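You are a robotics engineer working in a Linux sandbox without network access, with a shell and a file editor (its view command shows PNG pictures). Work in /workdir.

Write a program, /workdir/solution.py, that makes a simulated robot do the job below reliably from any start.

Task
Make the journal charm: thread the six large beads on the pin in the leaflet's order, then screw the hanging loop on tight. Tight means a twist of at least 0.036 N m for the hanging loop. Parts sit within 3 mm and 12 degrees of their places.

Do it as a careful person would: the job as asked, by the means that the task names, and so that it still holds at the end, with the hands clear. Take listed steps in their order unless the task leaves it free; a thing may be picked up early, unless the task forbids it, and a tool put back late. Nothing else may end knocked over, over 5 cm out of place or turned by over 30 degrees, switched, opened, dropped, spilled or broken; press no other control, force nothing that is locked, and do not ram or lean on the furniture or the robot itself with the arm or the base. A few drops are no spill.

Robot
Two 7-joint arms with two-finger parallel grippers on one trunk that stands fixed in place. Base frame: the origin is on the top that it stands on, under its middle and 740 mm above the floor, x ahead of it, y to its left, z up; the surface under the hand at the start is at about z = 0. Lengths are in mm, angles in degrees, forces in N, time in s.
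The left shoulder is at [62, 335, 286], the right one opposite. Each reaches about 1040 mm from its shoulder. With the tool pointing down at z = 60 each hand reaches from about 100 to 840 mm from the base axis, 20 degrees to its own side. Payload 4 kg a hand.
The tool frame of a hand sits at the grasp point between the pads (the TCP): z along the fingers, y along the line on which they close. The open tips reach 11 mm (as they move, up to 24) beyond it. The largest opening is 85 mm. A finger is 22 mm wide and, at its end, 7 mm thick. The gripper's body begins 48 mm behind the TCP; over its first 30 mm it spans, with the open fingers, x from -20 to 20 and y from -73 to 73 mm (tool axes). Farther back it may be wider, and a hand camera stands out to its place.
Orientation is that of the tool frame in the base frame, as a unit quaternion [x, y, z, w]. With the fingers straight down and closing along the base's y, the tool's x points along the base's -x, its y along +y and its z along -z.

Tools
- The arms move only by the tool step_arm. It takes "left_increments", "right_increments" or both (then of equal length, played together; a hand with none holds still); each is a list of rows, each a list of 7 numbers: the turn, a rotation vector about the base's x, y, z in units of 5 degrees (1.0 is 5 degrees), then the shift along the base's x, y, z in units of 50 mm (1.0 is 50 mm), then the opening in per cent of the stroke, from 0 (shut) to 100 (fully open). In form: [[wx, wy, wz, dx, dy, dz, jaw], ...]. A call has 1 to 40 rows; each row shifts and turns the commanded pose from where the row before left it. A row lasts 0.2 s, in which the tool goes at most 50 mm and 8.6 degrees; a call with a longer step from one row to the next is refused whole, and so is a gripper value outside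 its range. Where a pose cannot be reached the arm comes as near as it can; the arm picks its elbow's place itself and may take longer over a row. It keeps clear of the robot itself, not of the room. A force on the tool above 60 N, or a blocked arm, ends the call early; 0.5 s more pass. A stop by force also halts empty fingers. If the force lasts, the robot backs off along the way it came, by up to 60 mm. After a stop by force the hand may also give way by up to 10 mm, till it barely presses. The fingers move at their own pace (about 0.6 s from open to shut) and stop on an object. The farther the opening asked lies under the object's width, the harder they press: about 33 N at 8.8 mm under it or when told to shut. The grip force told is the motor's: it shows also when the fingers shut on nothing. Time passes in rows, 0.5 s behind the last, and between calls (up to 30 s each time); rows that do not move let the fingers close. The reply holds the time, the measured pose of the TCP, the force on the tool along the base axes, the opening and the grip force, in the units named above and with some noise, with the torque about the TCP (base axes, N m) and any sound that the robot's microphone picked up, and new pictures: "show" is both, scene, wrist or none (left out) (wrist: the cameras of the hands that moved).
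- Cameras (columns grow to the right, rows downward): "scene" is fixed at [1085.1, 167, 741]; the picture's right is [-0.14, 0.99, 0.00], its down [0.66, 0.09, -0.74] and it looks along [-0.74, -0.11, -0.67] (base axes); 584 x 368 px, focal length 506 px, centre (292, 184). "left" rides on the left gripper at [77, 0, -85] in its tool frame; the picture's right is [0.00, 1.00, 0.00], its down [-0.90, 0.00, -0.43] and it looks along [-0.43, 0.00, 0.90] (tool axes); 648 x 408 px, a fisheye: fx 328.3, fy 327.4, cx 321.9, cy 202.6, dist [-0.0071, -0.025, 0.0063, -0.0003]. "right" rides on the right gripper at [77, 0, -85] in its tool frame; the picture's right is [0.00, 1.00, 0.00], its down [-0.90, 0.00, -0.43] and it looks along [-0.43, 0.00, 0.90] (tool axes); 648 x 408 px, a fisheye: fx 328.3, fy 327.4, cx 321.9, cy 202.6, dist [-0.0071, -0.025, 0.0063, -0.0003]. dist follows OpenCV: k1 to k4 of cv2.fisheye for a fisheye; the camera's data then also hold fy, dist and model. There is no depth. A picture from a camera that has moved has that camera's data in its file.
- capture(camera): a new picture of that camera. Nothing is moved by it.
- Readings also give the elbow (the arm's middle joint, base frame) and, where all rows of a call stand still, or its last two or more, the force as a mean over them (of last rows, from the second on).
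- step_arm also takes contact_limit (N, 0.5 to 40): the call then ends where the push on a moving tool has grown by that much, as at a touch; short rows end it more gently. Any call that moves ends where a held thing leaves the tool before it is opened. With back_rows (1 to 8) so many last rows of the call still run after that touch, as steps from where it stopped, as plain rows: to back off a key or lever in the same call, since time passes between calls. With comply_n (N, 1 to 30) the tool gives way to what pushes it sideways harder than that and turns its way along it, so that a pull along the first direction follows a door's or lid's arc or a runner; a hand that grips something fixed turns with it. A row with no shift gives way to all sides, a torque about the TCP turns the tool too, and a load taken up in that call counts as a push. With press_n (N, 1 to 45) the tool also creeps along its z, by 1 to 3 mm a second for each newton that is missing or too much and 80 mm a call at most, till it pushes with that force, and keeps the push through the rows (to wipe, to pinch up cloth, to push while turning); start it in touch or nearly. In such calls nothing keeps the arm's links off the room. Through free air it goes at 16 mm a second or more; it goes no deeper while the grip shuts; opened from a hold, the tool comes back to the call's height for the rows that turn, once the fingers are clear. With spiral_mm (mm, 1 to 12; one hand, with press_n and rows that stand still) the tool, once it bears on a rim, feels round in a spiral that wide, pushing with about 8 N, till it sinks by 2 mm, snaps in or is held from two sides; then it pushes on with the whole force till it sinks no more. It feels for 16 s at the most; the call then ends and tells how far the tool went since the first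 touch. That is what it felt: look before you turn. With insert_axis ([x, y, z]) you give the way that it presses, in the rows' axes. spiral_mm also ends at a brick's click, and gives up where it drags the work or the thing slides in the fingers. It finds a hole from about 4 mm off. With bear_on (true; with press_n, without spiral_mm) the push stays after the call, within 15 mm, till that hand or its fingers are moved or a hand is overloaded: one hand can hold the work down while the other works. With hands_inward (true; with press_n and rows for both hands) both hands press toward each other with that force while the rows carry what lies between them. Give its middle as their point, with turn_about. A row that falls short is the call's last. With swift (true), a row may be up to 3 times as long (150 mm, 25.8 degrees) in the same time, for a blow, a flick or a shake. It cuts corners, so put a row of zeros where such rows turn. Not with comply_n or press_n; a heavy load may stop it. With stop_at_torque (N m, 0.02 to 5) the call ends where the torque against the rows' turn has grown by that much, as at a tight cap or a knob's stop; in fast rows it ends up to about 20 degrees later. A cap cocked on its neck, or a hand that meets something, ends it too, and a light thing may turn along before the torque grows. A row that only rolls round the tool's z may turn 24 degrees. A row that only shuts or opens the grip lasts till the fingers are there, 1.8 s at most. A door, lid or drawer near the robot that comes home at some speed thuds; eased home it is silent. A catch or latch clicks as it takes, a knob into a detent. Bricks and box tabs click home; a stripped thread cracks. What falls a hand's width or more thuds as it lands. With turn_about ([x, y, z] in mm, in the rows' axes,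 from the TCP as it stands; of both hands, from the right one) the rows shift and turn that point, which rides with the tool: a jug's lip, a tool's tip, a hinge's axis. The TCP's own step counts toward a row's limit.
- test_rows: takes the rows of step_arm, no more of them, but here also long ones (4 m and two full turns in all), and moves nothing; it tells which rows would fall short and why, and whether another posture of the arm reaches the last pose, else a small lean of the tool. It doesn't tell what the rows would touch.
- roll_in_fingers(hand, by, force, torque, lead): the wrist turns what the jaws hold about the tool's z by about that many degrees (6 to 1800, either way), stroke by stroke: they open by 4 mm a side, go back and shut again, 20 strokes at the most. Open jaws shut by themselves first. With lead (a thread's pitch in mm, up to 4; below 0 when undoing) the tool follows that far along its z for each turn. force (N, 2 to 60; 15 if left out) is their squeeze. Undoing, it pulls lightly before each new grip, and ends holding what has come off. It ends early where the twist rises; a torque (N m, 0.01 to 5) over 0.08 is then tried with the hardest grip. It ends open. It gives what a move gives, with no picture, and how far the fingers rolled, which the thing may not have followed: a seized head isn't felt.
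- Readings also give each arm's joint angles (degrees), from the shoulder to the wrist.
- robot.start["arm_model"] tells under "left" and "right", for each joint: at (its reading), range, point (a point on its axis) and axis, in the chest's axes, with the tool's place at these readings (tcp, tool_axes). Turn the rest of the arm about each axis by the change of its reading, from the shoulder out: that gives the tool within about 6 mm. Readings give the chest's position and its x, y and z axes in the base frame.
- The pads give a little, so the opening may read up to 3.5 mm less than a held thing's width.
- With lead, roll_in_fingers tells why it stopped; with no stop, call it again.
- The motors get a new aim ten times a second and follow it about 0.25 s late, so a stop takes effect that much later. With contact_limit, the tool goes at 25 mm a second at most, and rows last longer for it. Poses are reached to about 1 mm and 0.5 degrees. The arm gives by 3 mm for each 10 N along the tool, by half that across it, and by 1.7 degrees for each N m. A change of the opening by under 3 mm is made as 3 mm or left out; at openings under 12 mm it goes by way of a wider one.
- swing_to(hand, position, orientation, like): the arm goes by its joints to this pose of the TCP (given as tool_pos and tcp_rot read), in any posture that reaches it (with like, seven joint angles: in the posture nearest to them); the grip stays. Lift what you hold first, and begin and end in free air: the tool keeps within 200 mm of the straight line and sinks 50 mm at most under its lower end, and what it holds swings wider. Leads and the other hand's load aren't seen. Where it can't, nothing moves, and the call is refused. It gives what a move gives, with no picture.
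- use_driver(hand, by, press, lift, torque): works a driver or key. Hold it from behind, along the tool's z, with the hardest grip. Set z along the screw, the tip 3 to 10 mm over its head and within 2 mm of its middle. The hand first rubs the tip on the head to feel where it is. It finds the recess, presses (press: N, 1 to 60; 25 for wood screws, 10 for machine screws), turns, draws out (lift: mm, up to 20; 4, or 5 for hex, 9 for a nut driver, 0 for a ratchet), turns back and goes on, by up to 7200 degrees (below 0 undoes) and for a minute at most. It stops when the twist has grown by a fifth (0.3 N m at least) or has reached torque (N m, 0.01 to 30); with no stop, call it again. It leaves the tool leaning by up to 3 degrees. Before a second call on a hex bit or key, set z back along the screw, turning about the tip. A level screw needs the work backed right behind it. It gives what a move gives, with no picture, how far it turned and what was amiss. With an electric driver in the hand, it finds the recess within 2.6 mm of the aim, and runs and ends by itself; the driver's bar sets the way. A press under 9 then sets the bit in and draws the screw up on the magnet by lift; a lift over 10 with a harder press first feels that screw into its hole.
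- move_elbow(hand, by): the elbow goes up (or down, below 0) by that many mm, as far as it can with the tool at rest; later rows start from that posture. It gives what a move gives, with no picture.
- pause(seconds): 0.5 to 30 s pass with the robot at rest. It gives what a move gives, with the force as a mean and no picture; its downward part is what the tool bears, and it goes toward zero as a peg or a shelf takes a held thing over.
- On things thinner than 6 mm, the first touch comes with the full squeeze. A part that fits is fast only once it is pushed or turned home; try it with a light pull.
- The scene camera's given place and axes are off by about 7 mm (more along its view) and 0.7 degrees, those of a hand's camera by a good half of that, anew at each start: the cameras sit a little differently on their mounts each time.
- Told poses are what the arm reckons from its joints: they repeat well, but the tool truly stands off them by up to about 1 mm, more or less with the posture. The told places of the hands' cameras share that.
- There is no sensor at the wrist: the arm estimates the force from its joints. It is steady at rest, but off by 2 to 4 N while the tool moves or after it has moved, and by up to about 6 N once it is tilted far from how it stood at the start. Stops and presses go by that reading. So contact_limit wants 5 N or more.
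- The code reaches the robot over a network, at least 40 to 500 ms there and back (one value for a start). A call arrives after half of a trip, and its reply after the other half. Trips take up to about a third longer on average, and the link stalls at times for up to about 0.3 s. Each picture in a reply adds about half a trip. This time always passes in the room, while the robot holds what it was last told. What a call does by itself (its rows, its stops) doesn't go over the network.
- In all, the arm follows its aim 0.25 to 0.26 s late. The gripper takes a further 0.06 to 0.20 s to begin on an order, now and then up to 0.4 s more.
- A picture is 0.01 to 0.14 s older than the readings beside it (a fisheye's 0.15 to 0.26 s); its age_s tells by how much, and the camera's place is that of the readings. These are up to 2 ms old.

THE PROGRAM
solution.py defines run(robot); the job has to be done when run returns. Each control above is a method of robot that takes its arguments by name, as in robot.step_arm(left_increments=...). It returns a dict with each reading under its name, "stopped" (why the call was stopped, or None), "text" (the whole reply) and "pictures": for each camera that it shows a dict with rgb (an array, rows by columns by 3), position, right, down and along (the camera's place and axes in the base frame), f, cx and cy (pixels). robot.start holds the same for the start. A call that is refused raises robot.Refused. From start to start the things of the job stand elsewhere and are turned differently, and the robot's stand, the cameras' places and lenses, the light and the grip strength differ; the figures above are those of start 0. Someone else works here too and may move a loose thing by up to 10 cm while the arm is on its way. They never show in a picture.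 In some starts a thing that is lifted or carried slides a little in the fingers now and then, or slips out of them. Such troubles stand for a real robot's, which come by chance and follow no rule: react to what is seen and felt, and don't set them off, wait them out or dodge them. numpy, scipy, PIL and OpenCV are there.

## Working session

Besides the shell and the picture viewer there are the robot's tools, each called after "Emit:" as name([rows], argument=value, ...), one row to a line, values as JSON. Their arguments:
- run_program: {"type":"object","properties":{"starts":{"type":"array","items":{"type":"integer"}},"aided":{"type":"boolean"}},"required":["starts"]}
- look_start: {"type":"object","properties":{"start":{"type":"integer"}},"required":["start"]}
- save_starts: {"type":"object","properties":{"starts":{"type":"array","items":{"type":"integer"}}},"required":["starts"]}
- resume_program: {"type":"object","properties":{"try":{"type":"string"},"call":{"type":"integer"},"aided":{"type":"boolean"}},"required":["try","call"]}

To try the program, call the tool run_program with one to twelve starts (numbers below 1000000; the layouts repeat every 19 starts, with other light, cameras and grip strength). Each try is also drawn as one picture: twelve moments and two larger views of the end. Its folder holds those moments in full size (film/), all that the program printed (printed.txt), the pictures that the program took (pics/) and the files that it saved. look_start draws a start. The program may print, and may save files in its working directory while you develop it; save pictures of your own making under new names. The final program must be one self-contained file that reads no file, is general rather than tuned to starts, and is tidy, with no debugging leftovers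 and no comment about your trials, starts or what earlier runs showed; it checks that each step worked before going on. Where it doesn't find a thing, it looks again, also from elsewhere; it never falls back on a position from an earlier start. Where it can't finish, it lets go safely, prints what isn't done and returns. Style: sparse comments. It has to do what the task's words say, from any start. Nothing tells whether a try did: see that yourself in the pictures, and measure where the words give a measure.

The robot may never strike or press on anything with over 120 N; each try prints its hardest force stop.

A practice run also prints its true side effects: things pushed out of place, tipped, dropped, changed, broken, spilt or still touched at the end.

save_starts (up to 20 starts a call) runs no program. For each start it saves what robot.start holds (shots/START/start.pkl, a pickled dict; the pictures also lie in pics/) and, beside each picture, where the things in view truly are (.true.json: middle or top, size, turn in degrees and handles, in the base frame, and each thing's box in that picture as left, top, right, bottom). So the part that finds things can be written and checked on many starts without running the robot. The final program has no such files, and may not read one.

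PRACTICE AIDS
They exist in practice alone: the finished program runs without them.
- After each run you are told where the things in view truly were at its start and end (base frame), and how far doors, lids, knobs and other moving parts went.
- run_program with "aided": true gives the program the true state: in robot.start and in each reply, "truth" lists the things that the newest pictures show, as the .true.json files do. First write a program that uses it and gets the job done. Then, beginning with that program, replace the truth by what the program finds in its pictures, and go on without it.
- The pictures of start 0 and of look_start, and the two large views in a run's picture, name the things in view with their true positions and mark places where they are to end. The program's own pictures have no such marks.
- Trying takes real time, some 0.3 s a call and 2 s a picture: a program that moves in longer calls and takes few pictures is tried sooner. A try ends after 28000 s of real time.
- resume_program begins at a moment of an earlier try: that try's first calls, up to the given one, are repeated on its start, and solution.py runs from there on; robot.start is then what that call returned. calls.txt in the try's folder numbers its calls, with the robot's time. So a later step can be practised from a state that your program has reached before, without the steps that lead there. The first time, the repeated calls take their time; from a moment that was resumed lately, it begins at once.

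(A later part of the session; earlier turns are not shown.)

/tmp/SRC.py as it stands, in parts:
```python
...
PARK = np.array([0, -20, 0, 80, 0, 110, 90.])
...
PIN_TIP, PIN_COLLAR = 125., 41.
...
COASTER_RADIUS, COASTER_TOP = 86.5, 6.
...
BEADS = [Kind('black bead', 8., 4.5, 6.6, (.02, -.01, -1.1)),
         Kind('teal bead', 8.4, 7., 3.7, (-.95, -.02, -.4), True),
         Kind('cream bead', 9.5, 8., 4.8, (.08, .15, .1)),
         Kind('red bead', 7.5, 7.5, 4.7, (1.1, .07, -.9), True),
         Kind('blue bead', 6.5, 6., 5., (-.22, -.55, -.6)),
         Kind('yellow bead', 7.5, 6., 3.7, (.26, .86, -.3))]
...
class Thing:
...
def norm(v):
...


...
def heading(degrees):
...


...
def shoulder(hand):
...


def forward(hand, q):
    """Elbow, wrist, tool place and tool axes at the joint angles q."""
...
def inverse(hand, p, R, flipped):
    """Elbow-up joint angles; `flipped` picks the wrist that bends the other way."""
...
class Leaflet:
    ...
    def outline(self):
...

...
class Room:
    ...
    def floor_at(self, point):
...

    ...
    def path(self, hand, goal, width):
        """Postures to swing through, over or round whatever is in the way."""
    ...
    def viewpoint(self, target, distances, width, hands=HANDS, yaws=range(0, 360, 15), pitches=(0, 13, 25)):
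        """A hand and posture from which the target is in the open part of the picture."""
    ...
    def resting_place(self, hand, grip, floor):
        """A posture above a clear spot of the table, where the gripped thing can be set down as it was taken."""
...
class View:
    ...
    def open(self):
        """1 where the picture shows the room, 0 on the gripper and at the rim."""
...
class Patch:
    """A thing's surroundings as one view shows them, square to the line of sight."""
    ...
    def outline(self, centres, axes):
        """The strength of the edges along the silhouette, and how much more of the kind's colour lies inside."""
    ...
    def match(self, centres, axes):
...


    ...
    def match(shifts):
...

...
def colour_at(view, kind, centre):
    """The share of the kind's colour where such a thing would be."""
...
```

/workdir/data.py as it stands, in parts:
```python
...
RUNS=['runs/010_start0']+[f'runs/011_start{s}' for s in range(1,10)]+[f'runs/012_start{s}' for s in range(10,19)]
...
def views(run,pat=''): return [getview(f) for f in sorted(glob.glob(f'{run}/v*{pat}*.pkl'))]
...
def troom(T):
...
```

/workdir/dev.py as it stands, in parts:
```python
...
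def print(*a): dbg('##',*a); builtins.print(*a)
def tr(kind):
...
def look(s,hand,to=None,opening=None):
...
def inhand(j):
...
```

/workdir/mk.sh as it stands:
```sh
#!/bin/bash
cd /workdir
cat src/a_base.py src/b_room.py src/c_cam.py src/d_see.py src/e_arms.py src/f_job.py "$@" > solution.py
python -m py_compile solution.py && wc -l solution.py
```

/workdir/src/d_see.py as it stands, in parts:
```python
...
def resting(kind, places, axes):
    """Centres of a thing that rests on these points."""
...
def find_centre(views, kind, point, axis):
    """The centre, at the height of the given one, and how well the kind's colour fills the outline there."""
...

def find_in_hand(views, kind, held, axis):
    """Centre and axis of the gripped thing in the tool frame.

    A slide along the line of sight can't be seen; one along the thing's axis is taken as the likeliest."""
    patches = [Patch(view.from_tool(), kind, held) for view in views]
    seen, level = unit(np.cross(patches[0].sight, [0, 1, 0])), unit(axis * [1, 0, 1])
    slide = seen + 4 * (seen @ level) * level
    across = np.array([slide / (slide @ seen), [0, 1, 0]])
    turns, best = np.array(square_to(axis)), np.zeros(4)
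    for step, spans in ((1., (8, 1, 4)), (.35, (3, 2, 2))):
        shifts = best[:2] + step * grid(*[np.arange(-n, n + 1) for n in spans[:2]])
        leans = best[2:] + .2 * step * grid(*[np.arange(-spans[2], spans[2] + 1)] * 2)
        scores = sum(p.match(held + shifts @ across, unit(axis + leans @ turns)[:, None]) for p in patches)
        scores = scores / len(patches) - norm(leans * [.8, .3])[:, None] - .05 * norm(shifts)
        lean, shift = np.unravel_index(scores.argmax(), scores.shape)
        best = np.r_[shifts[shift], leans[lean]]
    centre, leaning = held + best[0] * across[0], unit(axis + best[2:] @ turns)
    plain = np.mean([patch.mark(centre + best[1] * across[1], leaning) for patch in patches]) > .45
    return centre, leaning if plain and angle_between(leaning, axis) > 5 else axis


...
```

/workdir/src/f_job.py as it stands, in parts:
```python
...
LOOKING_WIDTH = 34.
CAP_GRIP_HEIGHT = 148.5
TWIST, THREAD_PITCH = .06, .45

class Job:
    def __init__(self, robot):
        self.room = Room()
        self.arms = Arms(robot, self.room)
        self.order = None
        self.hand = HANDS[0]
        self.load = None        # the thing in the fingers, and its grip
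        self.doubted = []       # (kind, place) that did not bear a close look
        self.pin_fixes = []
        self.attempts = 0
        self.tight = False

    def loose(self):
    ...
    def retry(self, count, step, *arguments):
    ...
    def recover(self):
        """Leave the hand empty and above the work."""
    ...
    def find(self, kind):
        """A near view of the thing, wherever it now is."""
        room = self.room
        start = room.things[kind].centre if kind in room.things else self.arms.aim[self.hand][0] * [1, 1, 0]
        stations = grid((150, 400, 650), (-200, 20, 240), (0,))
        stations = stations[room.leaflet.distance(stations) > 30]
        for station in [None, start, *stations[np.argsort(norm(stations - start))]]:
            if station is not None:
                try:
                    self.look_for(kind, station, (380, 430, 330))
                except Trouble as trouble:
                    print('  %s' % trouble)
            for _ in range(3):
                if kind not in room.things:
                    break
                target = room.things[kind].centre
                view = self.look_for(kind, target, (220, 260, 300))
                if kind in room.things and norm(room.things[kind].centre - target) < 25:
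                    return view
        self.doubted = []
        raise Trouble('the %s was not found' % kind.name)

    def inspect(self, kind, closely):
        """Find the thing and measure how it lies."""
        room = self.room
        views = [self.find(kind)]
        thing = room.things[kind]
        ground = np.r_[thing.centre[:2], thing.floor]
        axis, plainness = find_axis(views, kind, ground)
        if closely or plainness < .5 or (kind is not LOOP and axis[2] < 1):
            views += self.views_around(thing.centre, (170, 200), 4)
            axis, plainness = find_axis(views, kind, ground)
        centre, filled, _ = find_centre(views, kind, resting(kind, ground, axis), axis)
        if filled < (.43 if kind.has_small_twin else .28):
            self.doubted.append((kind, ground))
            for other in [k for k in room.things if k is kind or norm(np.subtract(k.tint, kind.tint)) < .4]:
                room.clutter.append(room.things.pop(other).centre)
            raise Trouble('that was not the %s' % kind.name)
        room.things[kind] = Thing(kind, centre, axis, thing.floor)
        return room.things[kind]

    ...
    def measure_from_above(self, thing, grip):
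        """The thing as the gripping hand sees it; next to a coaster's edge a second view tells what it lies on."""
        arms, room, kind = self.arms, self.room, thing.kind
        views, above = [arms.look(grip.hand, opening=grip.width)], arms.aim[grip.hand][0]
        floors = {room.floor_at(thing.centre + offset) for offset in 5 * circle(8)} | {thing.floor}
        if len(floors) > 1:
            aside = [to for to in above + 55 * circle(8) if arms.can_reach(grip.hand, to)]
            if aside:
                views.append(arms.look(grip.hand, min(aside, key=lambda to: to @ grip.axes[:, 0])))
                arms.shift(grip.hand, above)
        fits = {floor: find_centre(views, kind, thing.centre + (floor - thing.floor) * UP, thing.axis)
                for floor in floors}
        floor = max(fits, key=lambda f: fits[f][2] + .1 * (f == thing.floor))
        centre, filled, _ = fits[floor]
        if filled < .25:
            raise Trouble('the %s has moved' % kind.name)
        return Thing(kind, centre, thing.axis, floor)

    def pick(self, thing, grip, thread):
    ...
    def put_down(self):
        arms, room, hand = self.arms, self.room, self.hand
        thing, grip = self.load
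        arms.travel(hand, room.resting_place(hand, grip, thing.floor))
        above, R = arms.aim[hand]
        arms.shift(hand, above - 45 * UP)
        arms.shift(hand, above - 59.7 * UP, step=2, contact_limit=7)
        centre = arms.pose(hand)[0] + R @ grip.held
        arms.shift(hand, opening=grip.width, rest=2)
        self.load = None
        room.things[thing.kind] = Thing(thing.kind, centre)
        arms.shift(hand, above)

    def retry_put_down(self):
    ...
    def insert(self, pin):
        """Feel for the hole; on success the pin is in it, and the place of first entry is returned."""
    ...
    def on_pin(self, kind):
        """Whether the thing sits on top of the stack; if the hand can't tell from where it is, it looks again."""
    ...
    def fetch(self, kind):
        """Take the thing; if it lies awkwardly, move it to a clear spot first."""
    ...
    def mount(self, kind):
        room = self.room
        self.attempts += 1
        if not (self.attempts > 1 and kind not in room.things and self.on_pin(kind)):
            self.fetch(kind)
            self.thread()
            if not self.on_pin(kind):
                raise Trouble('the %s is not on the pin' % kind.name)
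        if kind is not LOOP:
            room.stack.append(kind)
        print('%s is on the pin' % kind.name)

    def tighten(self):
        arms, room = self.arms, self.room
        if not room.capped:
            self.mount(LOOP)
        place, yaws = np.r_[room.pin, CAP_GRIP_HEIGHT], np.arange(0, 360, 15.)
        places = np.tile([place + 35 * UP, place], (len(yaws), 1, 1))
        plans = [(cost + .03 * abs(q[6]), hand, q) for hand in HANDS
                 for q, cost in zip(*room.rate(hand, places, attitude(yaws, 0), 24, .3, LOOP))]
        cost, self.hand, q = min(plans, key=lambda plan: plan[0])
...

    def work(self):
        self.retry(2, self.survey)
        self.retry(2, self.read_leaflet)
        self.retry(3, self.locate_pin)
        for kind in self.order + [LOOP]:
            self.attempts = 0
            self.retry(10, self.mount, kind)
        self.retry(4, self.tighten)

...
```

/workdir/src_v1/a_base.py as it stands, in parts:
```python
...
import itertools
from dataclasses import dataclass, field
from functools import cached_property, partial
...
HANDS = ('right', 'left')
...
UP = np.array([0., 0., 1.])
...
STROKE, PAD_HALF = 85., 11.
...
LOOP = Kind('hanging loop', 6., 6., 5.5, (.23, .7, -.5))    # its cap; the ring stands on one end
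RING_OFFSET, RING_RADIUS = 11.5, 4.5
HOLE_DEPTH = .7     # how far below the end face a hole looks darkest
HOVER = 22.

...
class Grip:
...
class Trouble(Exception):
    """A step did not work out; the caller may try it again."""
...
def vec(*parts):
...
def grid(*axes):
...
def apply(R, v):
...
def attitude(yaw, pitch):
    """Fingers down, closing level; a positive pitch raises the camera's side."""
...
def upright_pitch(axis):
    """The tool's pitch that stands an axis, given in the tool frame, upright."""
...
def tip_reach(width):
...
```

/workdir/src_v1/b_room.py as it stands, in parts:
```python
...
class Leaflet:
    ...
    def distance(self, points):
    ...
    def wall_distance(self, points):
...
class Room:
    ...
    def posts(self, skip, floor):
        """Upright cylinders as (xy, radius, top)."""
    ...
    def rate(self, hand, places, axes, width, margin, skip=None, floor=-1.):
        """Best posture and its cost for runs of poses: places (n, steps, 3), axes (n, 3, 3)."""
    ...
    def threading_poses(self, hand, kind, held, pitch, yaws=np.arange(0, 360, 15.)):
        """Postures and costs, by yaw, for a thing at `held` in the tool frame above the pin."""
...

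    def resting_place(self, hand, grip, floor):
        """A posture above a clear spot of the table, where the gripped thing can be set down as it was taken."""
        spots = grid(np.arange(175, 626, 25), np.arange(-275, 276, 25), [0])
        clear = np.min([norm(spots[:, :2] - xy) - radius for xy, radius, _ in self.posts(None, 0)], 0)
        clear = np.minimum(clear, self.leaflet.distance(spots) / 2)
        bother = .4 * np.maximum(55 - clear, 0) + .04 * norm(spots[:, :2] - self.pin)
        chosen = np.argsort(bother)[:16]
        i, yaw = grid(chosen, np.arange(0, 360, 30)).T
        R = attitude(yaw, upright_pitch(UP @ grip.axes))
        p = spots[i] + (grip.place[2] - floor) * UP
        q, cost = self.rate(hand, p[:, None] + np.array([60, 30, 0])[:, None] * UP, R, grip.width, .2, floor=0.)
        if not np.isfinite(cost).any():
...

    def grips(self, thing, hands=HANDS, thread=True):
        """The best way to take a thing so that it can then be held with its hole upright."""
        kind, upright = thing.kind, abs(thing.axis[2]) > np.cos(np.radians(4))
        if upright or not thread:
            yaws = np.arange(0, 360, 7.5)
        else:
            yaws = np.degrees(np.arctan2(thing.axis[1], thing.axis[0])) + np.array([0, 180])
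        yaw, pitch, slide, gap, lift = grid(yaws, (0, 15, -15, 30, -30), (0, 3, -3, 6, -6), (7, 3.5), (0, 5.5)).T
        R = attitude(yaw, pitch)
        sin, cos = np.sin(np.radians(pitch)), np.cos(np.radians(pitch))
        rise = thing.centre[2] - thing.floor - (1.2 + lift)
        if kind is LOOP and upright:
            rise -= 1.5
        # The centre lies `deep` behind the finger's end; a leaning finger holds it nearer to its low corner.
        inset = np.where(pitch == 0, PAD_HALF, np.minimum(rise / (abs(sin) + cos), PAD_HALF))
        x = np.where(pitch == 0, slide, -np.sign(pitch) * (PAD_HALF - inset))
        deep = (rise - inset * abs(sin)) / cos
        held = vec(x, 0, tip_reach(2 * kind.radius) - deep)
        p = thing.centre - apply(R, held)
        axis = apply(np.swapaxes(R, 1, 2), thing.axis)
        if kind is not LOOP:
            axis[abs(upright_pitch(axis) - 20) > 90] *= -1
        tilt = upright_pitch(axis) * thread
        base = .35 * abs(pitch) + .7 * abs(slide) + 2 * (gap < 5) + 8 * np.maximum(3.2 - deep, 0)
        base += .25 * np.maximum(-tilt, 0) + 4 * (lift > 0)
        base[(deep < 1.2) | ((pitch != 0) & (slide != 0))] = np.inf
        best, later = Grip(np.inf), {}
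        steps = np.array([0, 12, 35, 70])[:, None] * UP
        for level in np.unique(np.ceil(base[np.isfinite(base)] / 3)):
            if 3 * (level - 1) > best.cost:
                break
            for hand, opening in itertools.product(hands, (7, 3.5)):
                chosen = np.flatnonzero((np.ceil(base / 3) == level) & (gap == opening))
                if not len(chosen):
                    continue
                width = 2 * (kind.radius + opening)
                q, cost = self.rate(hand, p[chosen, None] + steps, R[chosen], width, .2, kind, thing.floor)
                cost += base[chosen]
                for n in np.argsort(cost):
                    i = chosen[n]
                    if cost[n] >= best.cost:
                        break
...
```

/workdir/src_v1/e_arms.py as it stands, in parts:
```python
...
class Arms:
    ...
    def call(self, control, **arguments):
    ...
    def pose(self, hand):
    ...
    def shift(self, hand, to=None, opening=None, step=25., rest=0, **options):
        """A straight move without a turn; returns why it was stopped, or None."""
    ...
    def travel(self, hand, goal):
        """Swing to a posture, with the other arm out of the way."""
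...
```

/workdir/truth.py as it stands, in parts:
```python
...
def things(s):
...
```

```bash
cd /workdir && python - <<'EOF'
p='src/a_base.py'; s=open(p).read()
s=s.replace("from dataclasses import dataclass, field","from dataclasses import dataclass, field, replace")
s=s.replace("RING_OFFSET, RING_RADIUS = 11.5, 4.5","RING_OFFSET, RING_RADIUS, RING_LENGTH = 11.5, 4.5, 11.\nSMALL_BEAD = dict(radius=5., half=4.7, end=2.5)")
open(p,'w').write(s)

p='src/b_room.py'; s=open(p).read()
old=s[s.index("    def grips(self"):]
new='''    def grips(self, thing, hands=HANDS, thread=True):
        """The best way to take a thing; with `thread`, so that it can then be held with its hole upright."""
        kind, upright = thing.kind, abs(thing.axis[2]) > np.cos(np.radians(4))
        if upright:
            yaws = np.arange(0, 360, 7.5)
        else:
            offsets = (0, 180) if thread else (0, 90, 180, 270) if kind is LOOP else np.arange(0, 360, 7.5)
            yaws = np.degrees(np.arctan2(thing.axis[1], thing.axis[0])) + np.array(offsets)
        yaw, pitch, slide, gap, lift = grid(yaws, (0, 15, -15, 30, -30), (0, 3, -3, 6, -6), (7, 3.5), (0, 5.5)).T
        R = attitude(yaw, pitch)
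        axis = apply(np.swapaxes(R, 1, 2), thing.axis)
        ring = RING_LENGTH / 2 * axis[:, 1].round() * (kind is LOOP)
        widths = 2 * (kind.radius + gap + abs(ring))
        sin, cos = np.sin(np.radians(pitch)), np.cos(np.radians(pitch))
        rise = thing.centre[2] - thing.floor - (1.2 + lift)
        if kind is LOOP and upright:
            rise -= 1.5
        # The centre lies `deep` behind the finger's end; a leaning finger holds it nearer to its low corner.
        inset = np.where(pitch == 0, PAD_HALF, np.minimum(rise / (abs(sin) + cos), PAD_HALF))
        x = np.where(pitch == 0, slide, -np.sign(pitch) * (PAD_HALF - inset))
        deep = (rise - inset * abs(sin)) / cos
        held = vec(x, -ring, tip_reach(2 * kind.radius) - deep)
        p = thing.centre - apply(R, held)
        if kind is not LOOP:
            axis[abs(upright_pitch(axis) - 20) > 90] *= -1
        tilt = upright_pitch(axis) * thread
        base = .35 * abs(pitch) + .7 * abs(slide) + 2 * (gap < 5) + 8 * np.maximum(3.2 - deep, 0)
        base += .25 * np.maximum(-tilt, 0) + 4 * (lift > 0) + 8 * abs(axis[:, 1])
        base[(deep < 1.2) | ((pitch != 0) & (slide != 0))] = np.inf
        best, later = Grip(np.inf), {}
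        steps = np.array([0, 12, 35, 70])[:, None] * UP
        for level in np.unique(np.ceil(base[np.isfinite(base)] / 3)):
            if 3 * (level - 1) > best.cost:
                break
            for hand, width in itertools.product(hands, np.unique(widths)):
                chosen = np.flatnonzero((np.ceil(base / 3) == level) & (widths == width))
                if not len(chosen):
                    continue
                q, cost = self.rate(hand, p[chosen, None] + steps, R[chosen], width, .2, kind, thing.floor)
                cost += base[chosen]
                for n in np.argsort(cost):
                    i = chosen[n]
                    if cost[n] >= best.cost:
                        break
                    key = hand, *held[i], round(tilt[i] / 5)
                    if key not in later:
                        later[key] = self.threading_poses(hand, kind, held[i], tilt[i])[1].min() if thread else 0
                    if cost[n] + later[key] < best.cost:
                        best = Grip(cost[n] + later[key], hand, p[i], R[i], q[n, 5] < 0, width, held[i], axis[i])
        return best


'''
s=s.replace(old,new)
open(p,'w').write(s)

p='src/d_see.py'; s=open(p).read()
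s=s.replace('''def find_in_hand(''','''def is_small(views, kind, point, fit):
    """Whether a small bead of the same colour, resting near the point, fits the views better."""
    twin = replace(kind, **SMALL_BEAD)
    return kind.has_small_twin and find_centre(views, twin, resting(twin, point, UP), UP)[2] > fit + .2


def find_in_hand(''')
open(p,'w').write(s)

p='src/f_job.py'; s=open(p).read()
s=s.replace("""        centre, filled, _ = find_centre(views, kind, resting(kind, ground, axis), axis)
        if filled < (.43 if kind.has_small_twin else .28):""","""        centre, filled, fit = find_centre(views, kind, resting(kind, ground, axis), axis)
        if filled < .28 or is_small(views, kind, ground, fit):""")
s=s.replace("""        stations = grid((150, 400, 650), (-200, 20, 240), (0,))
        stations = stations[room.leaflet.distance(stations) > 30]
""","""        stations = grid((100, 330, 560, 790), (-320, -100, 120, 340), [0]) + room.dice.uniform(-70, 70, 3) * [1, 1, 0]
        stations = stations[(room.leaflet.distance(stations) > 20) & (room.leaflet.wall_distance(stations) > 40)]
""")
s=s.replace("""        centre, filled, _ = fits[floor]
        if filled < .25:""","""        centre, filled, _ = fits[floor]
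        if filled < .15:""")
old=s[s.index("    def tighten(self):"):s.index("    def work(self):")]
new='''    def roll(self, degrees, force):
        """Turn the loop; returns whether its twist rose to the torque asked for, and how far the fingers rolled."""
        arms, hand = self.arms, self.hand
        reply = arms.call('roll_in_fingers', hand=hand, by=degrees, force=force, torque=TWIST,
                          lead=float(np.copysign(THREAD_PITCH, degrees)))
        arms.aim[hand], arms.opening[hand] = arms.pose(hand), min(arms.width(hand), STROKE)
        stopped = reply['stopped'] or ''
        if 'nothing' in stopped:
            self.turned, self.room.capped = 0, self.on_pin(LOOP)
            raise Trouble('the fingers missed the loop')
        return 'twist' in stopped, abs(reply['fingers rolled'])

    def reach_loop(self, place):
        arms, yaws = self.arms, np.arange(0, 360, 15.)
        places = np.tile([place + 35 * UP, place], (len(yaws), 1, 1))
        plans = [(cost + .03 * abs(q[6]), hand, q) for hand in HANDS
                 for q, cost in zip(*self.room.rate(hand, places, attitude(yaws, 0), CAP_OPENING, .3, LOOP))]
        cost, hand, q = min(plans, key=lambda plan: plan[0])
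        if not np.isfinite(cost):
            raise Trouble('no way to reach the loop from above')
        self.hand = hand
        arms.travel(hand, q)
        arms.shift(hand, opening=CAP_OPENING)
        if arms.shift(hand, place, step=3, contact_limit=8):
            raise Trouble('the fingers met the loop')

    def tighten(self):
        arms, room = self.arms, self.room
        if not room.capped:
            self.turned = 0
            self.thread_on(LOOP)
        place = np.r_[room.pin, CAP_GRIP_HEIGHT]
        self.reach_loop(place)
        tight = False
        for _ in range(10):
            arms.shift(self.hand, place - min(3, self.turned * THREAD_PITCH / 360) * UP)
            bound, rolled = self.roll(450, 15 if self.turned < 2700 else 30)
            self.turned += rolled
            tight = bound and rolled < 30
            if tight:
                break
        if tight and self.turned < LEAST_TURN and not self.restarted:
            print('  the thread binds early; starting it anew')
            self.roll(-self.turned - 120, 15)
            arms.shift(self.hand, place, step=1, contact_limit=6)
            self.turned, self.restarted, tight = 0, True, False
        arms.shift(self.hand, opening=CAP_OPENING + 2, rest=2)
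        arms.shift(self.hand, place + 40 * UP)
        if not (self.on_pin(LOOP) and tight):
            raise Trouble('the loop is not tight')
        print('hanging loop is tight')

'''
s=s.replace(old,new)
s=s.replace("""            self.attempts = 0
            self.retry(10, self.mount, kind)
""","""            self.thread_on(kind)
""")
s=s.replace("""    def roll(self""","""    def thread_on(self, kind):
        self.attempts = 0
        self.retry(10, self.mount, kind)

    def roll(self""")
s=s.replace("        self.tight = False\n","        self.turned = 0         # degrees that the loop has been screwed\n        self.restarted = False\n")
s=s.replace("CAP_GRIP_HEIGHT = 148.5\nTWIST, THREAD_PITCH = .06, .45","CAP_GRIP_HEIGHT, CAP_OPENING = 148.5, 24.\nTWIST, THREAD_PITCH, LEAST_TURN = .06, .45, 900")
s=s.replace("            self.turned, self.room.capped = 0, self.on_pin(LOOP)\n","            self.room.capped = False\n")
open(p,'w').write(s)
EOF
sed -n '/def thread_on/,$p' src/f_job.py
```

```text
    def thread_on(self, kind):
        self.attempts = 0
        self.retry(10, self.mount, kind)

    def roll(self, degrees, force):
        """Turn the loop; returns whether its twist rose to the torque asked for, and how far the fingers rolled."""
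        arms, hand = self.arms, self.hand
        reply = arms.call('roll_in_fingers', hand=hand, by=degrees, force=force, torque=TWIST,
                          lead=float(np.copysign(THREAD_PITCH, degrees)))
        arms.aim[hand], arms.opening[hand] = arms.pose(hand), min(arms.width(hand), STROKE)
        stopped = reply['stopped'] or ''
        if 'nothing' in stopped:
            self.room.capped = False
            raise Trouble('the fingers missed the loop')
        return 'twist' in stopped, abs(reply['fingers rolled'])

    def reach_loop(self, place):
        arms, yaws = self.arms, np.arange(0, 360, 15.)
        places = np.tile([place + 35 * UP, place], (len(yaws), 1, 1))
        plans = [(cost + .03 * abs(q[6]), hand, q) for hand in HANDS
                 for q, cost in zip(*self.room.rate(hand, places, attitude(yaws, 0), CAP_OPENING, .3, LOOP))]
        cost, hand, q = min(plans, key=lambda plan: plan[0])
        if not np.isfinite(cost):
            raise Trouble('no way to reach the loop from above')
        self.hand = hand
        arms.travel(hand, q)
        arms.shift(hand, opening=CAP_OPENING)
        if arms.shift(hand, place, step=3, contact_limit=8):
            raise Trouble('the fingers met the loop')

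    def tighten(self):
        arms, room = self.arms, self.room
        if not room.capped:
            self.turned = 0
            self.thread_on(LOOP)
        place = np.r_[room.pin, CAP_GRIP_HEIGHT]
        self.reach_loop(place)
        tight = False
        for _ in range(10):
            arms.shift(self.hand, place - min(3, self.turned * THREAD_PITCH / 360) * UP)
            bound, rolled = self.roll(450, 15 if self.turned < 2700 else 30)
            self.turned += rolled
            tight = bound and rolled < 30
            if tight:
                break
        if tight and self.turned < LEAST_TURN and not self.restarted:
            print('  the thread binds early; starting it anew')
            self.roll(-self.turned - 120, 15)
            arms.shift(self.hand, place, step=1, contact_limit=6)
            self.turned, self.restarted, tight = 0, True, False
        arms.shift(self.hand, opening=CAP_OPENING + 2, rest=2)
        arms.shift(self.hand, place + 40 * UP)
        if not (self.on_pin(LOOP) and tight):
            raise Trouble('the loop is not tight')
        print('hanging loop is tight')

    def work(self):
        self.retry(2, self.survey)
        self.retry(2, self.read_leaflet)
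        self.retry(3, self.locate_pin)
        for kind in self.order + [LOOP]:
            self.thread_on(kind)
        self.retry(4, self.tighten)

    def finish(self):
        for step in (self.recover, *[partial(self.arms.park, hand) for hand in HANDS]):
            try:
                step()
            except Trouble as trouble:
                print('  %s' % trouble)


def run(robot):
    job = Job(robot)
    try:
        job.work()
    except Trouble as trouble:
        left = ['thread the ' + kind.name for kind in job.order or BEADS if kind not in job.room.stack]
        print('stopped: %s. Not done: %s' % (trouble, ', '.join(left + ['screw the hanging loop on tight'])))
    job.finish()
```

```bash
cd /workdir && sed -i 's/if not (self.attempts > 1 and kind not in room.things and self.on_pin(kind)):/if kind in room.things or not self.on_pin(kind):/' src/f_job.py && cat > tonpin.py <<'EOF'
from data import *
import collections
D=collections.defaultdict(list)
off=grid(np.arange(-1.5,1.6,.5),np.arange(-1.5,1.6,.5),np.arange(-1,2))
for run in sorted(glob.glob('runs/01[3457]*')):
    for v in views(run,'_on_pin')+views(run,'locate_pin')+views(run,'_take_aim')[::3]:
        T=v.truth; pin=np.array(T['charm pin']['centre'][:2])
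        on=[k for k in BEADS if 'large '+k.name in T and norm(np.array(T['large '+k.name]['centre'][:2])-pin)<2 and T['large '+k.name]['centre'][2]<117]
        if 'take_aim' in v.tag: continue
        z=PIN_COLLAR
        for i,k in enumerate(BEADS[:len(on)+1]):
            c=np.r_[pin,z+k.half]; z+=2*k.half
            if i<len(on)-1 or 'hanging' in v.tag: continue
            p=Patch(v,k,c); m=p.match(c+off,UP); j=m.argmax(); o=p.outline(c+off[j],UP)
            D[k.name,i<len(on)].append((round(float(colour_at(v,k,c)),2),round(float(m[j]),2),round(float(o[1]),2),run[-2:]+v.tag[-6:]))
for key in sorted(D):
    for n in range(3):
        s=sorted(D[key],key=lambda x:x[n]); print(key,len(s),n,s[:3] if key[1] else s[-3:])
EOF
time python tonpin.py
```

```text
('black bead', False) 87 0 [(0.37, 0.86, -0.05, '36te_pin'), (0.37, 0.77, -0.0, '48te_pin'), (0.4, 0.87, 0.03, '36te_pin')]
('black bead', False) 87 1 [(0.09, 1.3, -0.02, '38on_pin'), (0.07, 1.31, -0.01, '44on_pin'), (0.12, 1.33, -0.01, '44on_pin')]
('black bead', False) 87 2 [(0.32, 0.85, 0.06, '35te_pin'), (0.18, 1.07, 0.06, '44te_pin'), (0.35, 1.04, 0.1, '37te_pin')]
('black bead', True) 62 0 [(0.23, 1.45, 0.29, '46on_pin'), (0.3, 1.29, 0.15, '22on_pin'), (0.47, 0.96, 0.21, '48on_pin')]
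('black bead', True) 62 1 [(0.54, 0.83, 0.19, '48on_pin'), (0.52, 0.84, 0.2, '48on_pin'), (0.51, 0.89, 0.2, '48on_pin')]
('black bead', True) 62 2 [(0.3, 1.29, 0.15, '22on_pin'), (0.81, 1.47, 0.18, '35on_pin'), (0.82, 1.66, 0.18, '36on_pin')]
('blue bead', False) 32 0 [(0.0, 1.02, -0.0, '46on_pin'), (0.0, 1.0, -0.0, '46on_pin'), (0.01, 1.09, -0.0, '31on_pin')]
('blue bead', False) 32 1 [(0.0, 1.44, -0.0, '30on_pin'), (0.0, 1.45, -0.0, '34on_pin'), (0.0, 2.25, -0.01, '22on_pin')]
('blue bead', False) 32 2 [(0.0, 1.02, -0.0, '46on_pin'), (0.0, 1.0, -0.0, '46on_pin'), (0.0, 1.43, 0.02, '43on_pin')]
('blue bead', True) 23 0 [(0.65, 2.97, 0.66, '44on_pin'), (0.75, 3.17, 0.68, '19on_pin'), (0.75, 3.21, 0.75, '25on_pin')]
('blue bead', True) 23 1 [(0.65, 2.97, 0.66, '44on_pin'), (0.79, 3.08, 0.67, '29on_pin'), (0.81, 3.16, 0.76, '27on_pin')]
('blue bead', True) 23 2 [(0.65, 2.97, 0.66, '44on_pin'), (0.79, 3.08, 0.67, '29on_pin'), (0.75, 3.17, 0.68, '19on_pin')]
('cream bead', False) 57 0 [(0.09, 0.85, 0.0, '43on_pin'), (0.1, 0.43, 0.01, '39on_pin'), (0.1, 0.4, 0.01, '39on_pin')]
('cream bead', False) 57 1 [(0.0, 1.28, -0.0, '33on_pin'), (0.0, 1.28, -0.01, '39on_pin'), (0.0, 1.71, 0.01, '35on_pin')]
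('cream bead', False) 57 2 [(0.01, 1.12, 0.03, '36on_pin'), (0.0, 1.08, 0.04, '39on_pin'), (0.02, 1.02, 0.04, '46on_pin')]
('cream bead', True) 32 0 [(0.51, 2.52, 0.76, '38on_pin'), (0.6, 2.26, 0.46, '38on_pin'), (0.61, 2.51, 0.77, '19on_pin')]
('cream bead', True) 32 1 [(0.75, 1.74, -0.01, '43on_pin'), (0.74, 2.21, 0.32, '32on_pin'), (0.6, 2.26, 0.46, '38on_pin')]
('cream bead', True) 32 2 [(0.75, 1.74, -0.01, '43on_pin'), (0.74, 2.21, 0.32, '32on_pin'), (0.71, 2.43, 0.34, '33on_pin')]
('red bead', False) 32 0 [(0.01, 0.82, 0.0, '44on_pin'), (0.01, 0.7, 0.0, '44on_pin'), (0.01, 0.76, 0.0, '46on_pin')]
('red bead', False) 32 1 [(0.01, 0.99, 0.0, '33on_pin'), (0.01, 1.01, 0.01, '44on_pin'), (0.0, 1.03, -0.01, '43on_pin')]
('red bead', False) 32 2 [(0.01, 0.76, 0.0, '46on_pin'), (0.01, 0.87, 0.01, '43on_pin'), (0.01, 1.01, 0.01, '44on_pin')]
('red bead', True) 32 0 [(0.72, 3.1, 0.69, '25on_pin'), (0.74, 3.09, 0.66, '29on_pin'), (0.74, 3.07, 0.71, '30on_pin')]
('red bead', True) 32 1 [(0.78, 2.96, 0.7, '44on_pin'), (0.81, 3.05, 0.69, '43on_pin'), (0.74, 3.07, 0.71, '30on_pin')]
('red bead', True) 32 2 [(0.86, 3.11, 0.65, '43on_pin'), (0.74, 3.09, 0.66, '29on_pin'), (0.72, 3.1, 0.69, '25on_pin')]
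('teal bead', False) 62 0 [(0.0, 0.44, -0.0, '48on_pin'), (0.0, 0.92, -0.01, '48on_pin'), (0.0, 0.75, -0.0, '48on_pin')]
('teal bead', False) 62 1 [(0.0, 1.39, -0.01, '48on_pin'), (0.0, 1.45, -0.01, '38on_pin'), (0.0, 1.57, -0.0, '22on_pin')]
('teal bead', False) 62 2 [(0.0, 1.16, -0.0, '48on_pin'), (0.0, 0.44, -0.0, '48on_pin'), (0.0, 0.75, -0.0, '48on_pin')]
('teal bead', True) 57 0 [(0.51, 2.79, 0.5, '25on_pin'), (0.52, 2.83, 0.5, '44on_pin'), (0.55, 2.76, 0.55, '39on_pin')]
('teal bead', True) 57 1 [(0.67, 1.73, 0.33, '39on_pin'), (0.7, 1.82, 0.39, '39on_pin'), (0.71, 1.82, 0.4, '39on_pin')]
('teal bead', True) 57 2 [(0.67, 1.73, 0.33, '39on_pin'), (0.66, 1.85, 0.36, '39on_pin'), (0.7, 1.85, 0.38, '39on_pin')]
('yellow bead', False) 23 0 [(0.06, 1.09, 0.03, '36on_pin'), (0.07, 1.17, 0.04, '33on_pin'), (0.12, 1.25, 0.0, '29on_pin')]
('yellow bead', False) 23 1 [(0.03, 1.31, 0.01, '35on_pin'), (0.04, 1.34, 0.01, '27on_pin'), (0.02, 1.35, 0.03, '44on_pin')]
('yellow bead', False) 23 2 [(0.07, 1.17, 0.04, '33on_pin'), (0.06, 1.27, 0.04, '34on_pin'), (0.05, 1.13, 0.04, '37on_pin')]
('yellow bead', True) 23 0 [(0.85, 3.76, 0.82, '30on_pin'), (0.86, 3.71, 0.83, '21on_pin'), (0.88, 3.69, 0.83, '19on_pin')]
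('yellow bead', True) 23 1 [(0.91, 3.41, 0.82, '29on_pin'), (0.93, 3.48, 0.75, '44on_pin'), (0.88, 3.58, 0.87, '20on_pin')]
('yellow bead', True) 23 2 [(0.93, 3.48, 0.75, '44on_pin'), (0.92, 3.63, 0.77, '34on_pin'), (0.88, 3.61, 0.78, '43on_pin')]
real	0m26.479s
user	0m24.700s
sys	0m1.062s
```

```bash
cd /workdir && cat > trand.py <<'EOF'
from data import *
rooms=[troom(views(RUNS[i],'survey')[-1].truth) for i in range(19)]
if len(sys.argv)<2:
  for i,r in enumerate(rooms):
    P=np.array([t.centre for t in r.things.values()])
    print(i,r.pin,r.leaflet.foot[:2],round(r.leaflet.facing),'pin dist %.0f-%.0f'%(norm(P[:,:2]-r.pin).min(),norm(P[:,:2]-r.pin).max()),'leaf %.0f'%r.leaflet.distance(P).min(),'pair %.0f'%np.sort(norm(P[:,None]-P),1)[:,1].min(),'base %.0f'%norm(P[:,:2]).min(),'pin-leaf %.0f'%r.leaflet.distance(np.r_[r.pin,0]))
  sys.exit()
rng=np.random.default_rng(int(sys.argv[1])); bad=0; N=int(sys.argv[2]); moved=0
for n in range(N):
    i=rng.integers(19); r=copy.deepcopy(rooms[i]); kind=LOOP if rng.random()<.6 else BEADS[rng.integers(6)]
    idx=6 if kind is LOOP else BEADS.index(kind); r.stack=BEADS[:idx]
    r.things={k:t for k,t in rooms[i].things.items() if k not in r.stack and k is not kind}
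    while True:
        c=np.r_[r.pin+rng.uniform(-310,310,2),0]
        if 56<norm(c[:2]-r.pin)<310 and r.leaflet.distance(c)>65 and norm(c)>120 and c[0]>0 and min(norm(c[:2]-shoulder(h)[:2]) for h in HANDS)>90 and r.leaflet.wall_distance(c)>120 and all(norm(c[:2]-p[:2])>34 for p in r.clutter+[t.centre for t in r.things.values()]) and all(abs(norm(c[:2]-p)-COASTER_RADIUS)>5 for p in r.coasters): break
    u=rng.random(); tilt=90 if (kind is LOOP and u<.9) or u<.2 else 46 if kind is not LOOP and u<.3 else 0
    ax=np.cos(np.radians(tilt))*UP+np.sin(np.radians(tilt))*heading(rng.uniform(0,360)); c[2]=r.floor_at(c)
    th=r.things[kind]=Thing(kind,resting(kind,c,ax),ax,c[2]); step='view'
    try:
        h,q=r.viewpoint(th.centre,(220,260,300),34); r.path(h,q,34); r.joints={k:PARK for k in HANDS}; r.joints[h]=q
        for rnd in range(2):
            step='grip'; g=r.grips(th); thread=True
            if g.cost>30 and rnd==0:
                g2=r.grips(th,thread=False)
                if g2.cost+15<g.cost: g=g2; thread=False
            if g.hand is None: raise Trouble('no grip')
            h=g.hand; r.joints[HANDS[h==HANDS[0]]]=PARK; step='approach'
            q=inverse(h,g.place+45*UP,g.axes,g.flipped); r.path(h,q,g.width); r.joints[h]=inverse(h,g.place+70*UP,g.axes,g.flipped); del r.things[kind]
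            if thread: break
            moved+=1; step='rest'; q=r.resting_place(h,g,th.floor); r.path(h,q,12); r.joints[h]=q; _,_,p,R=forward(h,q)
            th=r.things[kind]=Thing(kind,p-60*UP+R@g.held,R@g.axis*(1 if kind is LOOP or (R@g.axis)[2]>=0 else -1),0.)
        step='thread'; Q,C=r.threading_poses(h,kind,g.held,upright_pitch(g.axis)); ok=False
        for j in np.argsort(C)[:min(4,np.isfinite(C).sum())]:
            try: r.path(h,Q[j],12); ok=True; break
            except Trouble: pass
        if not ok: raise Trouble('no way')
        if g.cost>30: print('costly',i,kind.name,th.centre,th.axis,round(g.cost,1),rnd,round(upright_pitch(g.axis)))
    except Trouble as e:
        bad+=1; print('FAIL',i,kind.name,th.centre,th.axis,step,e,'pin %.0f leaf %.0f'%(norm(th.centre[:2]-r.pin),r.leaflet.distance(th.centre)))
print(bad,'of',N,'moved',moved)
EOF
python trand.py; (OMP_NUM_THREADS=1 timeout 560 python trand.py 1 300 > /tmp/r1.txt & OMP_NUM_THREADS=1 timeout 560 python trand.py 2 300 > /tmp/r2.txt; wait); cat /tmp/r1.txt /tmp/r2.txt
```

```text
0 [500.  45.] [ 458.  -238.5] -270 pin dist 77-223 leaf 140 pair 62 base 421 pin-leaf 284
1 [500.  45.] [ 614.05 -206.63] 87 pin dist 92-230 leaf 105 pair 49 base 311 pin-leaf 245
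2 [500.  45.] [ 595.06 -219.61] 78 pin dist 65-258 leaf 126 pair 50 base 280 pin-leaf 239
3 [500.  45.] [ 434.  -130.5] -270 pin dist 97-306 leaf 48 pair 52 base 424 pin-leaf 176
4 [500.  45.] [ 513.41 -234.87] 85 pin dist 86-281 leaf 104 pair 52 base 287 pin-leaf 278
5 [205. 100.] [497.03 -24.09] -174 pin dist 155-332 leaf 89 pair 81 base 161 pin-leaf 277
6 [255. -50.] [534.74  78.73] -184 pin dist 78-243 leaf 107 pair 59 base 152 pin-leaf 270
7 [500.  45.] [ 444.9  -202.69] -261 pin dist 106-268 leaf 55 pair 52 base 279 pin-leaf 236
8 [255.   0.] [444.5 115. ] -180 pin dist 84-219 leaf 54 pair 57 base 125 pin-leaf 190
9 [500.  45.] [ 524.09 -174.03] 84 pin dist 75-248 leaf 132 pair 54 base 297 pin-leaf 215
10 [500.  45.] [ 473.05 -200.63] 87 pin dist 68-258 leaf 84 pair 44 base 370 pin-leaf 247
11 [500.  45.] [ 557.43 -217.44] 82 pin dist 70-289 leaf 79 pair 49 base 246 pin-leaf 252
12 [205. 150.] [418.87  30.41] -185 pin dist 80-295 leaf 41 pair 44 base 146 pin-leaf 223
13 [450.  95.] [ 563.32 -171.51] -269 pin dist 98-238 leaf 47 pair 57 base 370 pin-leaf 268
14 [255.  50.] [435.74 138.27] -176 pin dist 65-288 leaf 82 pair 54 base 207 pin-leaf 186
15 [500.  45.] [ 604.29 -150.97] -257 pin dist 96-279 leaf 99 pair 52 base 297 pin-leaf 214
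16 [255.   0.] [538.63  21.95] -177 pin dist 54-217 leaf 87 pair 43 base 161 pin-leaf 284
17 [500.  45.] [ 524.24 -215.22] -263 pin dist 71-309 leaf 93 pair 70 base 286 pin-leaf 261
18 [400.  45.] [ 507.32 -109.51] -269 pin dist 117-320 leaf 42 pair 48 base 267 pin-leaf 156
costly 13 hanging loop [425.   0.   6.] [0.5  0.87 0.  ] 34.7 1 -90
costly 8 hanging loop [175.  50.   6.] [-1.  0.  0.] 39.1 1 -90
costly 4 hanging loop [525.   -51.56   6.  ] [-0.  1.  0.] 36.7 1 -90
costly 5 hanging loop [301.56 125.     6.  ] [-1. -0. -0.] 36.0 1 -90
FAIL 12 hanging loop [144.17 -89.24   6.  ] [-0.17 -0.99  0.  ] grip no grip pin 247 leaf 263
costly 13 hanging loop [229.14  21.89   6.  ] [-0.42 -0.91  0.  ] 30.7 0 60
costly 15 hanging loop [525. -50.   6.] [-0.  1. -0.] 35.4 1 -90
costly 14 hanging loop [176.56  -5.5    6.  ] [-0.  1.  0.] 34.2 1 60
FAIL 14 hanging loop [169.    5.5   6. ] [ 0. -1.  0.] grip no grip pin 97 leaf 275
FAIL 0 hanging loop [748.83  83.98   6.  ] [-1.  0.  0.] grip no grip pin 252 leaf 322
FAIL 2 hanging loop [374.43 160.67   6.  ] [-0.44  0.9   0.  ] grip no grip pin 171 leaf 326
4 of 300 moved 19
costly 14 hanging loop [120.75  42.2    6.  ] [0.04 1.   0.  ] 32.6 0 60
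FAIL 16 hanging loop [213.55  75.98   6.  ] [0.96 0.29 0.  ] grip no grip pin 87 leaf 322
FAIL 4 hanging loop [726.09  50.95   6.  ] [ 0.92 -0.39  0.  ] grip no grip pin 226 leaf 303
FAIL 8 hanging loop [  84.15 -235.89    6.  ] [0.99 0.11 0.  ] grip no grip pin 291 leaf 360
FAIL 18 hanging loop [654.59  24.88   6.  ] [ 0.04 -1.    0.  ] grip no grip pin 255 leaf 132
costly 4 hanging loop [525.   -51.56   6.  ] [0. 1. 0.] 36.7 1 -90
costly 12 hanging loop [301.56 175.     6.  ] [-1.  0. -0.] 36.6 1 -90
4 of 300 moved 23
```

```bash
cd /workdir && python - <<'EOF'
p='src/b_room.py'; s=open(p).read()
old=s[s.index("    def resting_place"):s.index("    def grips(self")]
new='''    def resting_place(self, thing, grip):
        """A posture above a clear spot of the table, where the gripped thing can be set down and retaken well."""
        spots = grid(np.arange(175, 626, 25), np.arange(-275, 276, 25), [0])
        clear = np.min([norm(spots[:, :2] - xy) - radius for xy, radius, _ in self.posts(None, 0)], 0)
        clear = np.minimum(clear, self.leaflet.distance(spots) / 2)
        bother = .4 * np.maximum(55 - clear, 0) + .04 * norm(spots[:, :2] - self.pin)
        i, yaw = grid(np.argsort(bother)[:24], np.arange(0, 360, 30)).T
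        R = attitude(yaw, upright_pitch(UP @ grip.axes))
        p = spots[i] + (grip.place[2] - thing.floor) * UP
        steps = np.array([SET_DOWN, SET_DOWN / 2, 0])[:, None] * UP
        q, cost = self.rate(grip.hand, p[:, None] + steps, R, grip.width, .2, floor=0.)
        cost += bother[i]
        choices = [n for n in cost.reshape(-1, 12).argmin(0) * 12 + np.arange(12) if np.isfinite(cost[n])]
        if not choices:
            raise Trouble('no clear spot on the table')
        retake = [min(self.grips(Thing(thing.kind, p[n] + R[n] @ grip.held, R[n] @ grip.axis)).cost, 99)
                  for n in choices]
        return q[choices[np.argmin(cost[choices] + retake)]]

'''
s=s.replace(old,new)
s=s.replace("(0, 3, -3, 6, -6), (7, 3.5), (0, 5.5)).T","(0, 3, -3, 6, -6, 8.5, -8.5), (7, 3.5), (0, 5.5)).T")
s=s.replace("        yaw, pitch, slide, gap, lift = grid(yaws, (0, 15, -15, 30, -30), (0, 3, -3, 6, -6, 8.5, -8.5), (7, 3.5), (0, 5.5)).T","        slides = (0, 3, -3, 6, -6) + (() if thread else (8.5, -8.5))\n        yaw, pitch, slide, gap, lift = grid(yaws, (0, 15, -15, 30, -30), slides, (7, 3.5), (0, 5.5)).T")
open(p,'w').write(s)
p='src/a_base.py'; s=open(p).read()
s=s.replace("HOVER = 22.","HOVER, SET_DOWN = 22., 60.    # heights of approach over the pin and over the table")
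open(p,'w').write(s)
p='src/f_job.py'; s=open(p).read()
s=s.replace("room.resting_place(hand, grip, thing.floor)","room.resting_place(thing, grip)")
s=s.replace("above - 45 * UP)","above - (SET_DOWN - 15) * UP)").replace("above - 59.7 * UP","above - (SET_DOWN - .3) * UP")
open(p,'w').write(s)
p='trand.py'; s=open(p).read()
s=s.replace("q=r.resting_place(h,g,th.floor)","t0=time.time(); q=r.resting_place(th,g); T.append(time.time()-t0)").replace("bad=0;","bad=0; T=[];").replace("'moved',moved","'moved',moved,np.array(T)")
s=s.replace("'pin %.0f leaf %.0f'%(","'edge %.0f pin %.0f leaf %.0f'%(min([norm(th.centre[:2]-p)-COASTER_RADIUS for p in r.coasters],key=abs),")
open(p,'w').write(s)
EOF
(OMP_NUM_THREADS=1 timeout 560 python trand.py 1 300 > /tmp/r1.txt & OMP_NUM_THREADS=1 timeout 560 python trand.py 2 300 > /tmp/r2.txt; wait); cat /tmp/r1.txt /tmp/r2.txt
```

```text
FAIL 12 hanging loop [144.17 -89.24   6.  ] [-0.17 -0.99  0.  ] grip no grip edge 9 pin 247 leaf 263
costly 13 hanging loop [229.14  21.89   6.  ] [-0.42 -0.91  0.  ] 30.7 0 60
FAIL 0 hanging loop [748.83  83.98   6.  ] [-1.  0.  0.] grip no grip edge 6 pin 252 leaf 322
FAIL 2 hanging loop [374.43 160.67   6.  ] [-0.44  0.9   0.  ] grip no grip edge 5 pin 171 leaf 326
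3 of 300 moved 19 [0.83 0.86 0.91 0.86 0.88 0.86 0.98 0.83 0.67 0.68 0.9  0.95 1.   0.91 1.04 1.21 1.02 0.7  0.8 ]
costly 14 hanging loop [120.75  42.2    6.  ] [0.04 1.   0.  ] 32.6 0 60
FAIL 16 hanging loop [213.55  75.98   6.  ] [0.96 0.29 0.  ] grip no grip edge 12 pin 87 leaf 322
FAIL 4 hanging loop [726.09  50.95   6.  ] [ 0.92 -0.39  0.  ] grip no grip edge 6 pin 226 leaf 303
FAIL 8 hanging loop [  84.15 -235.89    6.  ] [0.99 0.11 0.  ] grip no grip edge 113 pin 291 leaf 360
FAIL 18 hanging loop [654.59  24.88   6.  ] [ 0.04 -1.    0.  ] grip no grip edge 5 pin 255 leaf 132
4 of 300 moved 23 [0.86 0.95 0.97 1.1  0.95 0.96 0.68 0.72 0.72 0.95 0.76 0.82 1.09 0.93 0.98 0.98 0.63 0.7  0.52 0.54 0.57 0.62 0.63]
```

```bash
cd /workdir && sed -i 's/offsets = (0, 180) if thread else (0, 90, 180, 270) if kind is LOOP else np.arange(0, 360, 7.5)/loose = (0, 20, 90, 160, 180, 200, 270, 340) if kind is LOOP else np.arange(0, 360, 7.5)\n            offsets = (0, 180) if thread else loose/' src/b_room.py && python - <<'EOF'
import sys; sys.path.insert(0,'/workdir')
from data import *
E=[]
for i in range(19):
    r=troom(views(RUNS[i],'survey')[-1].truth)
    for k,t in r.things.items():
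        e=min([norm(t.centre[:2]-p)-COASTER_RADIUS for p in r.coasters],key=abs); E.append((round(float(e),1),i,k.name[:4],round(float(t.axis[2]),2)))
print([e for e in sorted(E) if abs(e[0])<28])
EOF
grep -h -E "has moved|was missed" -A8 runs/01[45]*/log.txt | grep " inspect \[" | cut -c1-90
```

```text
[(-22.5, 8, 'red ', 1.0), (-22.5, 15, 'blac', 1.0), (-20.6, 1, 'yell', 1.0), (-18.0, 8, 'blac', 1.0), (-16.9, 14, 'red ', 1.0), (-15.3, 13, 'red ', 1.0), (-11.5, 18, 'teal', 1.0), (-11.3, 8, 'yell', 1.0), (-10.4, 14, 'hang', 0.0), (-7.7, 1, 'blac', 1.0), (-7.6, 0, 'blue', 1.0), (-6.3, 15, 'hang', 0.0), (-6.2, 10, 'teal', 1.0), (-4.0, 6, 'blac', 1.0), (-2.1, 17, 'crea', 1.0), (9.1, 1, 'hang', 1.0), (10.0, 3, 'blac', 0.0), (22.8, 14, 'blac', 1.0)]
 143.6 inspect [576.19 -67.53   7.  ] [0. 0. 1.] 0.0 ERR [-0.81  1.47  0.  ] ang 0 true ax
 189.7 inspect [222.77 -48.15   8.  ] [0. 0. 1.] 0.0 ERR [-1.23  0.85  0.  ] ang 0 true ax
 176.8 inspect [380.12  80.03   7.  ] [0. 0. 1.] 0.0 ERR [-0.88  0.03  0.  ] ang 0 true ax
 342.6 inspect [657.41 -93.8    6.  ] [-0.92 -0.39  0.  ] 0.0 ERR [9.36 5.61 0.  ] ang 3 t
 169.4 inspect [271.76 169.33  13.  ] [0. 0. 1.] 6.0 ERR [-0.24  0.33  0.  ] ang 0 true ax
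```

```bash
cd /workdir && python - <<'EOF'
p='src/b_room.py'; s=open(p).read()
s=s.replace("        base[(deep < 1.2) | ((pitch != 0) & (slide != 0))] = np.inf","        base[(deep < np.where(thread | (pitch != 0), 1.2, -1)) | ((pitch != 0) & (slide != 0))] = np.inf")
open(p,'w').write(s)
EOF
cat > edge.py <<'EOF'


def work(self):
    self.retry(2,self.survey); self.retry(3,self.locate_pin); room,arms=self.room,self.arms
    DEV['kind']='hanging'
    c=max(room.coasters,key=lambda c:c[0])
    for ang,dist,skew in ((-60,8,0),(-50,7,20),(80,10,0),(-60,2,10),(70,6,60),(70,0,90)):
        try:
            self.attempts=1
            th=self.inspect(LOOP,False); g=room.grips(th,thread=False)
            self.pick(th,g,False)
            if g.held[2]>23:
                self.retry_put_down(); th=self.inspect(LOOP,False); g=room.grips(th,thread=False); self.pick(th,g,False)
            spot=np.r_[c,0]+(COASTER_RADIUS+dist)*heading(ang)
            R=attitude(ang+90+skew+np.array([0,180]),0); p=spot+13*UP-R@g.held
            q,cost=room.rate(g.hand,p[:,None]+np.array([50,0])[:,None]*UP,R,26,.1,floor=0.)
            arms.travel(g.hand,q[cost.argmin()]); a=arms.aim[g.hand][0]; arms.shift(g.hand,a-50*UP,step=8); arms.shift(g.hand,opening=26,rest=4); self.load=None
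            room.things[LOOP]=Thing(LOOP,spot+6*UP); arms.look(g.hand,a)
            t=tr(LOOP); print('PLACED',ang,dist,skew,t,'edge %.1f'%(norm(t[0][:2]-c)-COASTER_RADIUS))
            self.attempts=0
            def step():
                self.attempts+=1; self.fetch(LOOP)
            self.retry(5,step); print('FETCHED',inhand(self)); self.retry_put_down()
        except Trouble as e:
            print('FAILED',e); self.recover()
Job.work=work
EOF
./mk.sh dev.py edge.py
```

```text
1622 solution.py
```

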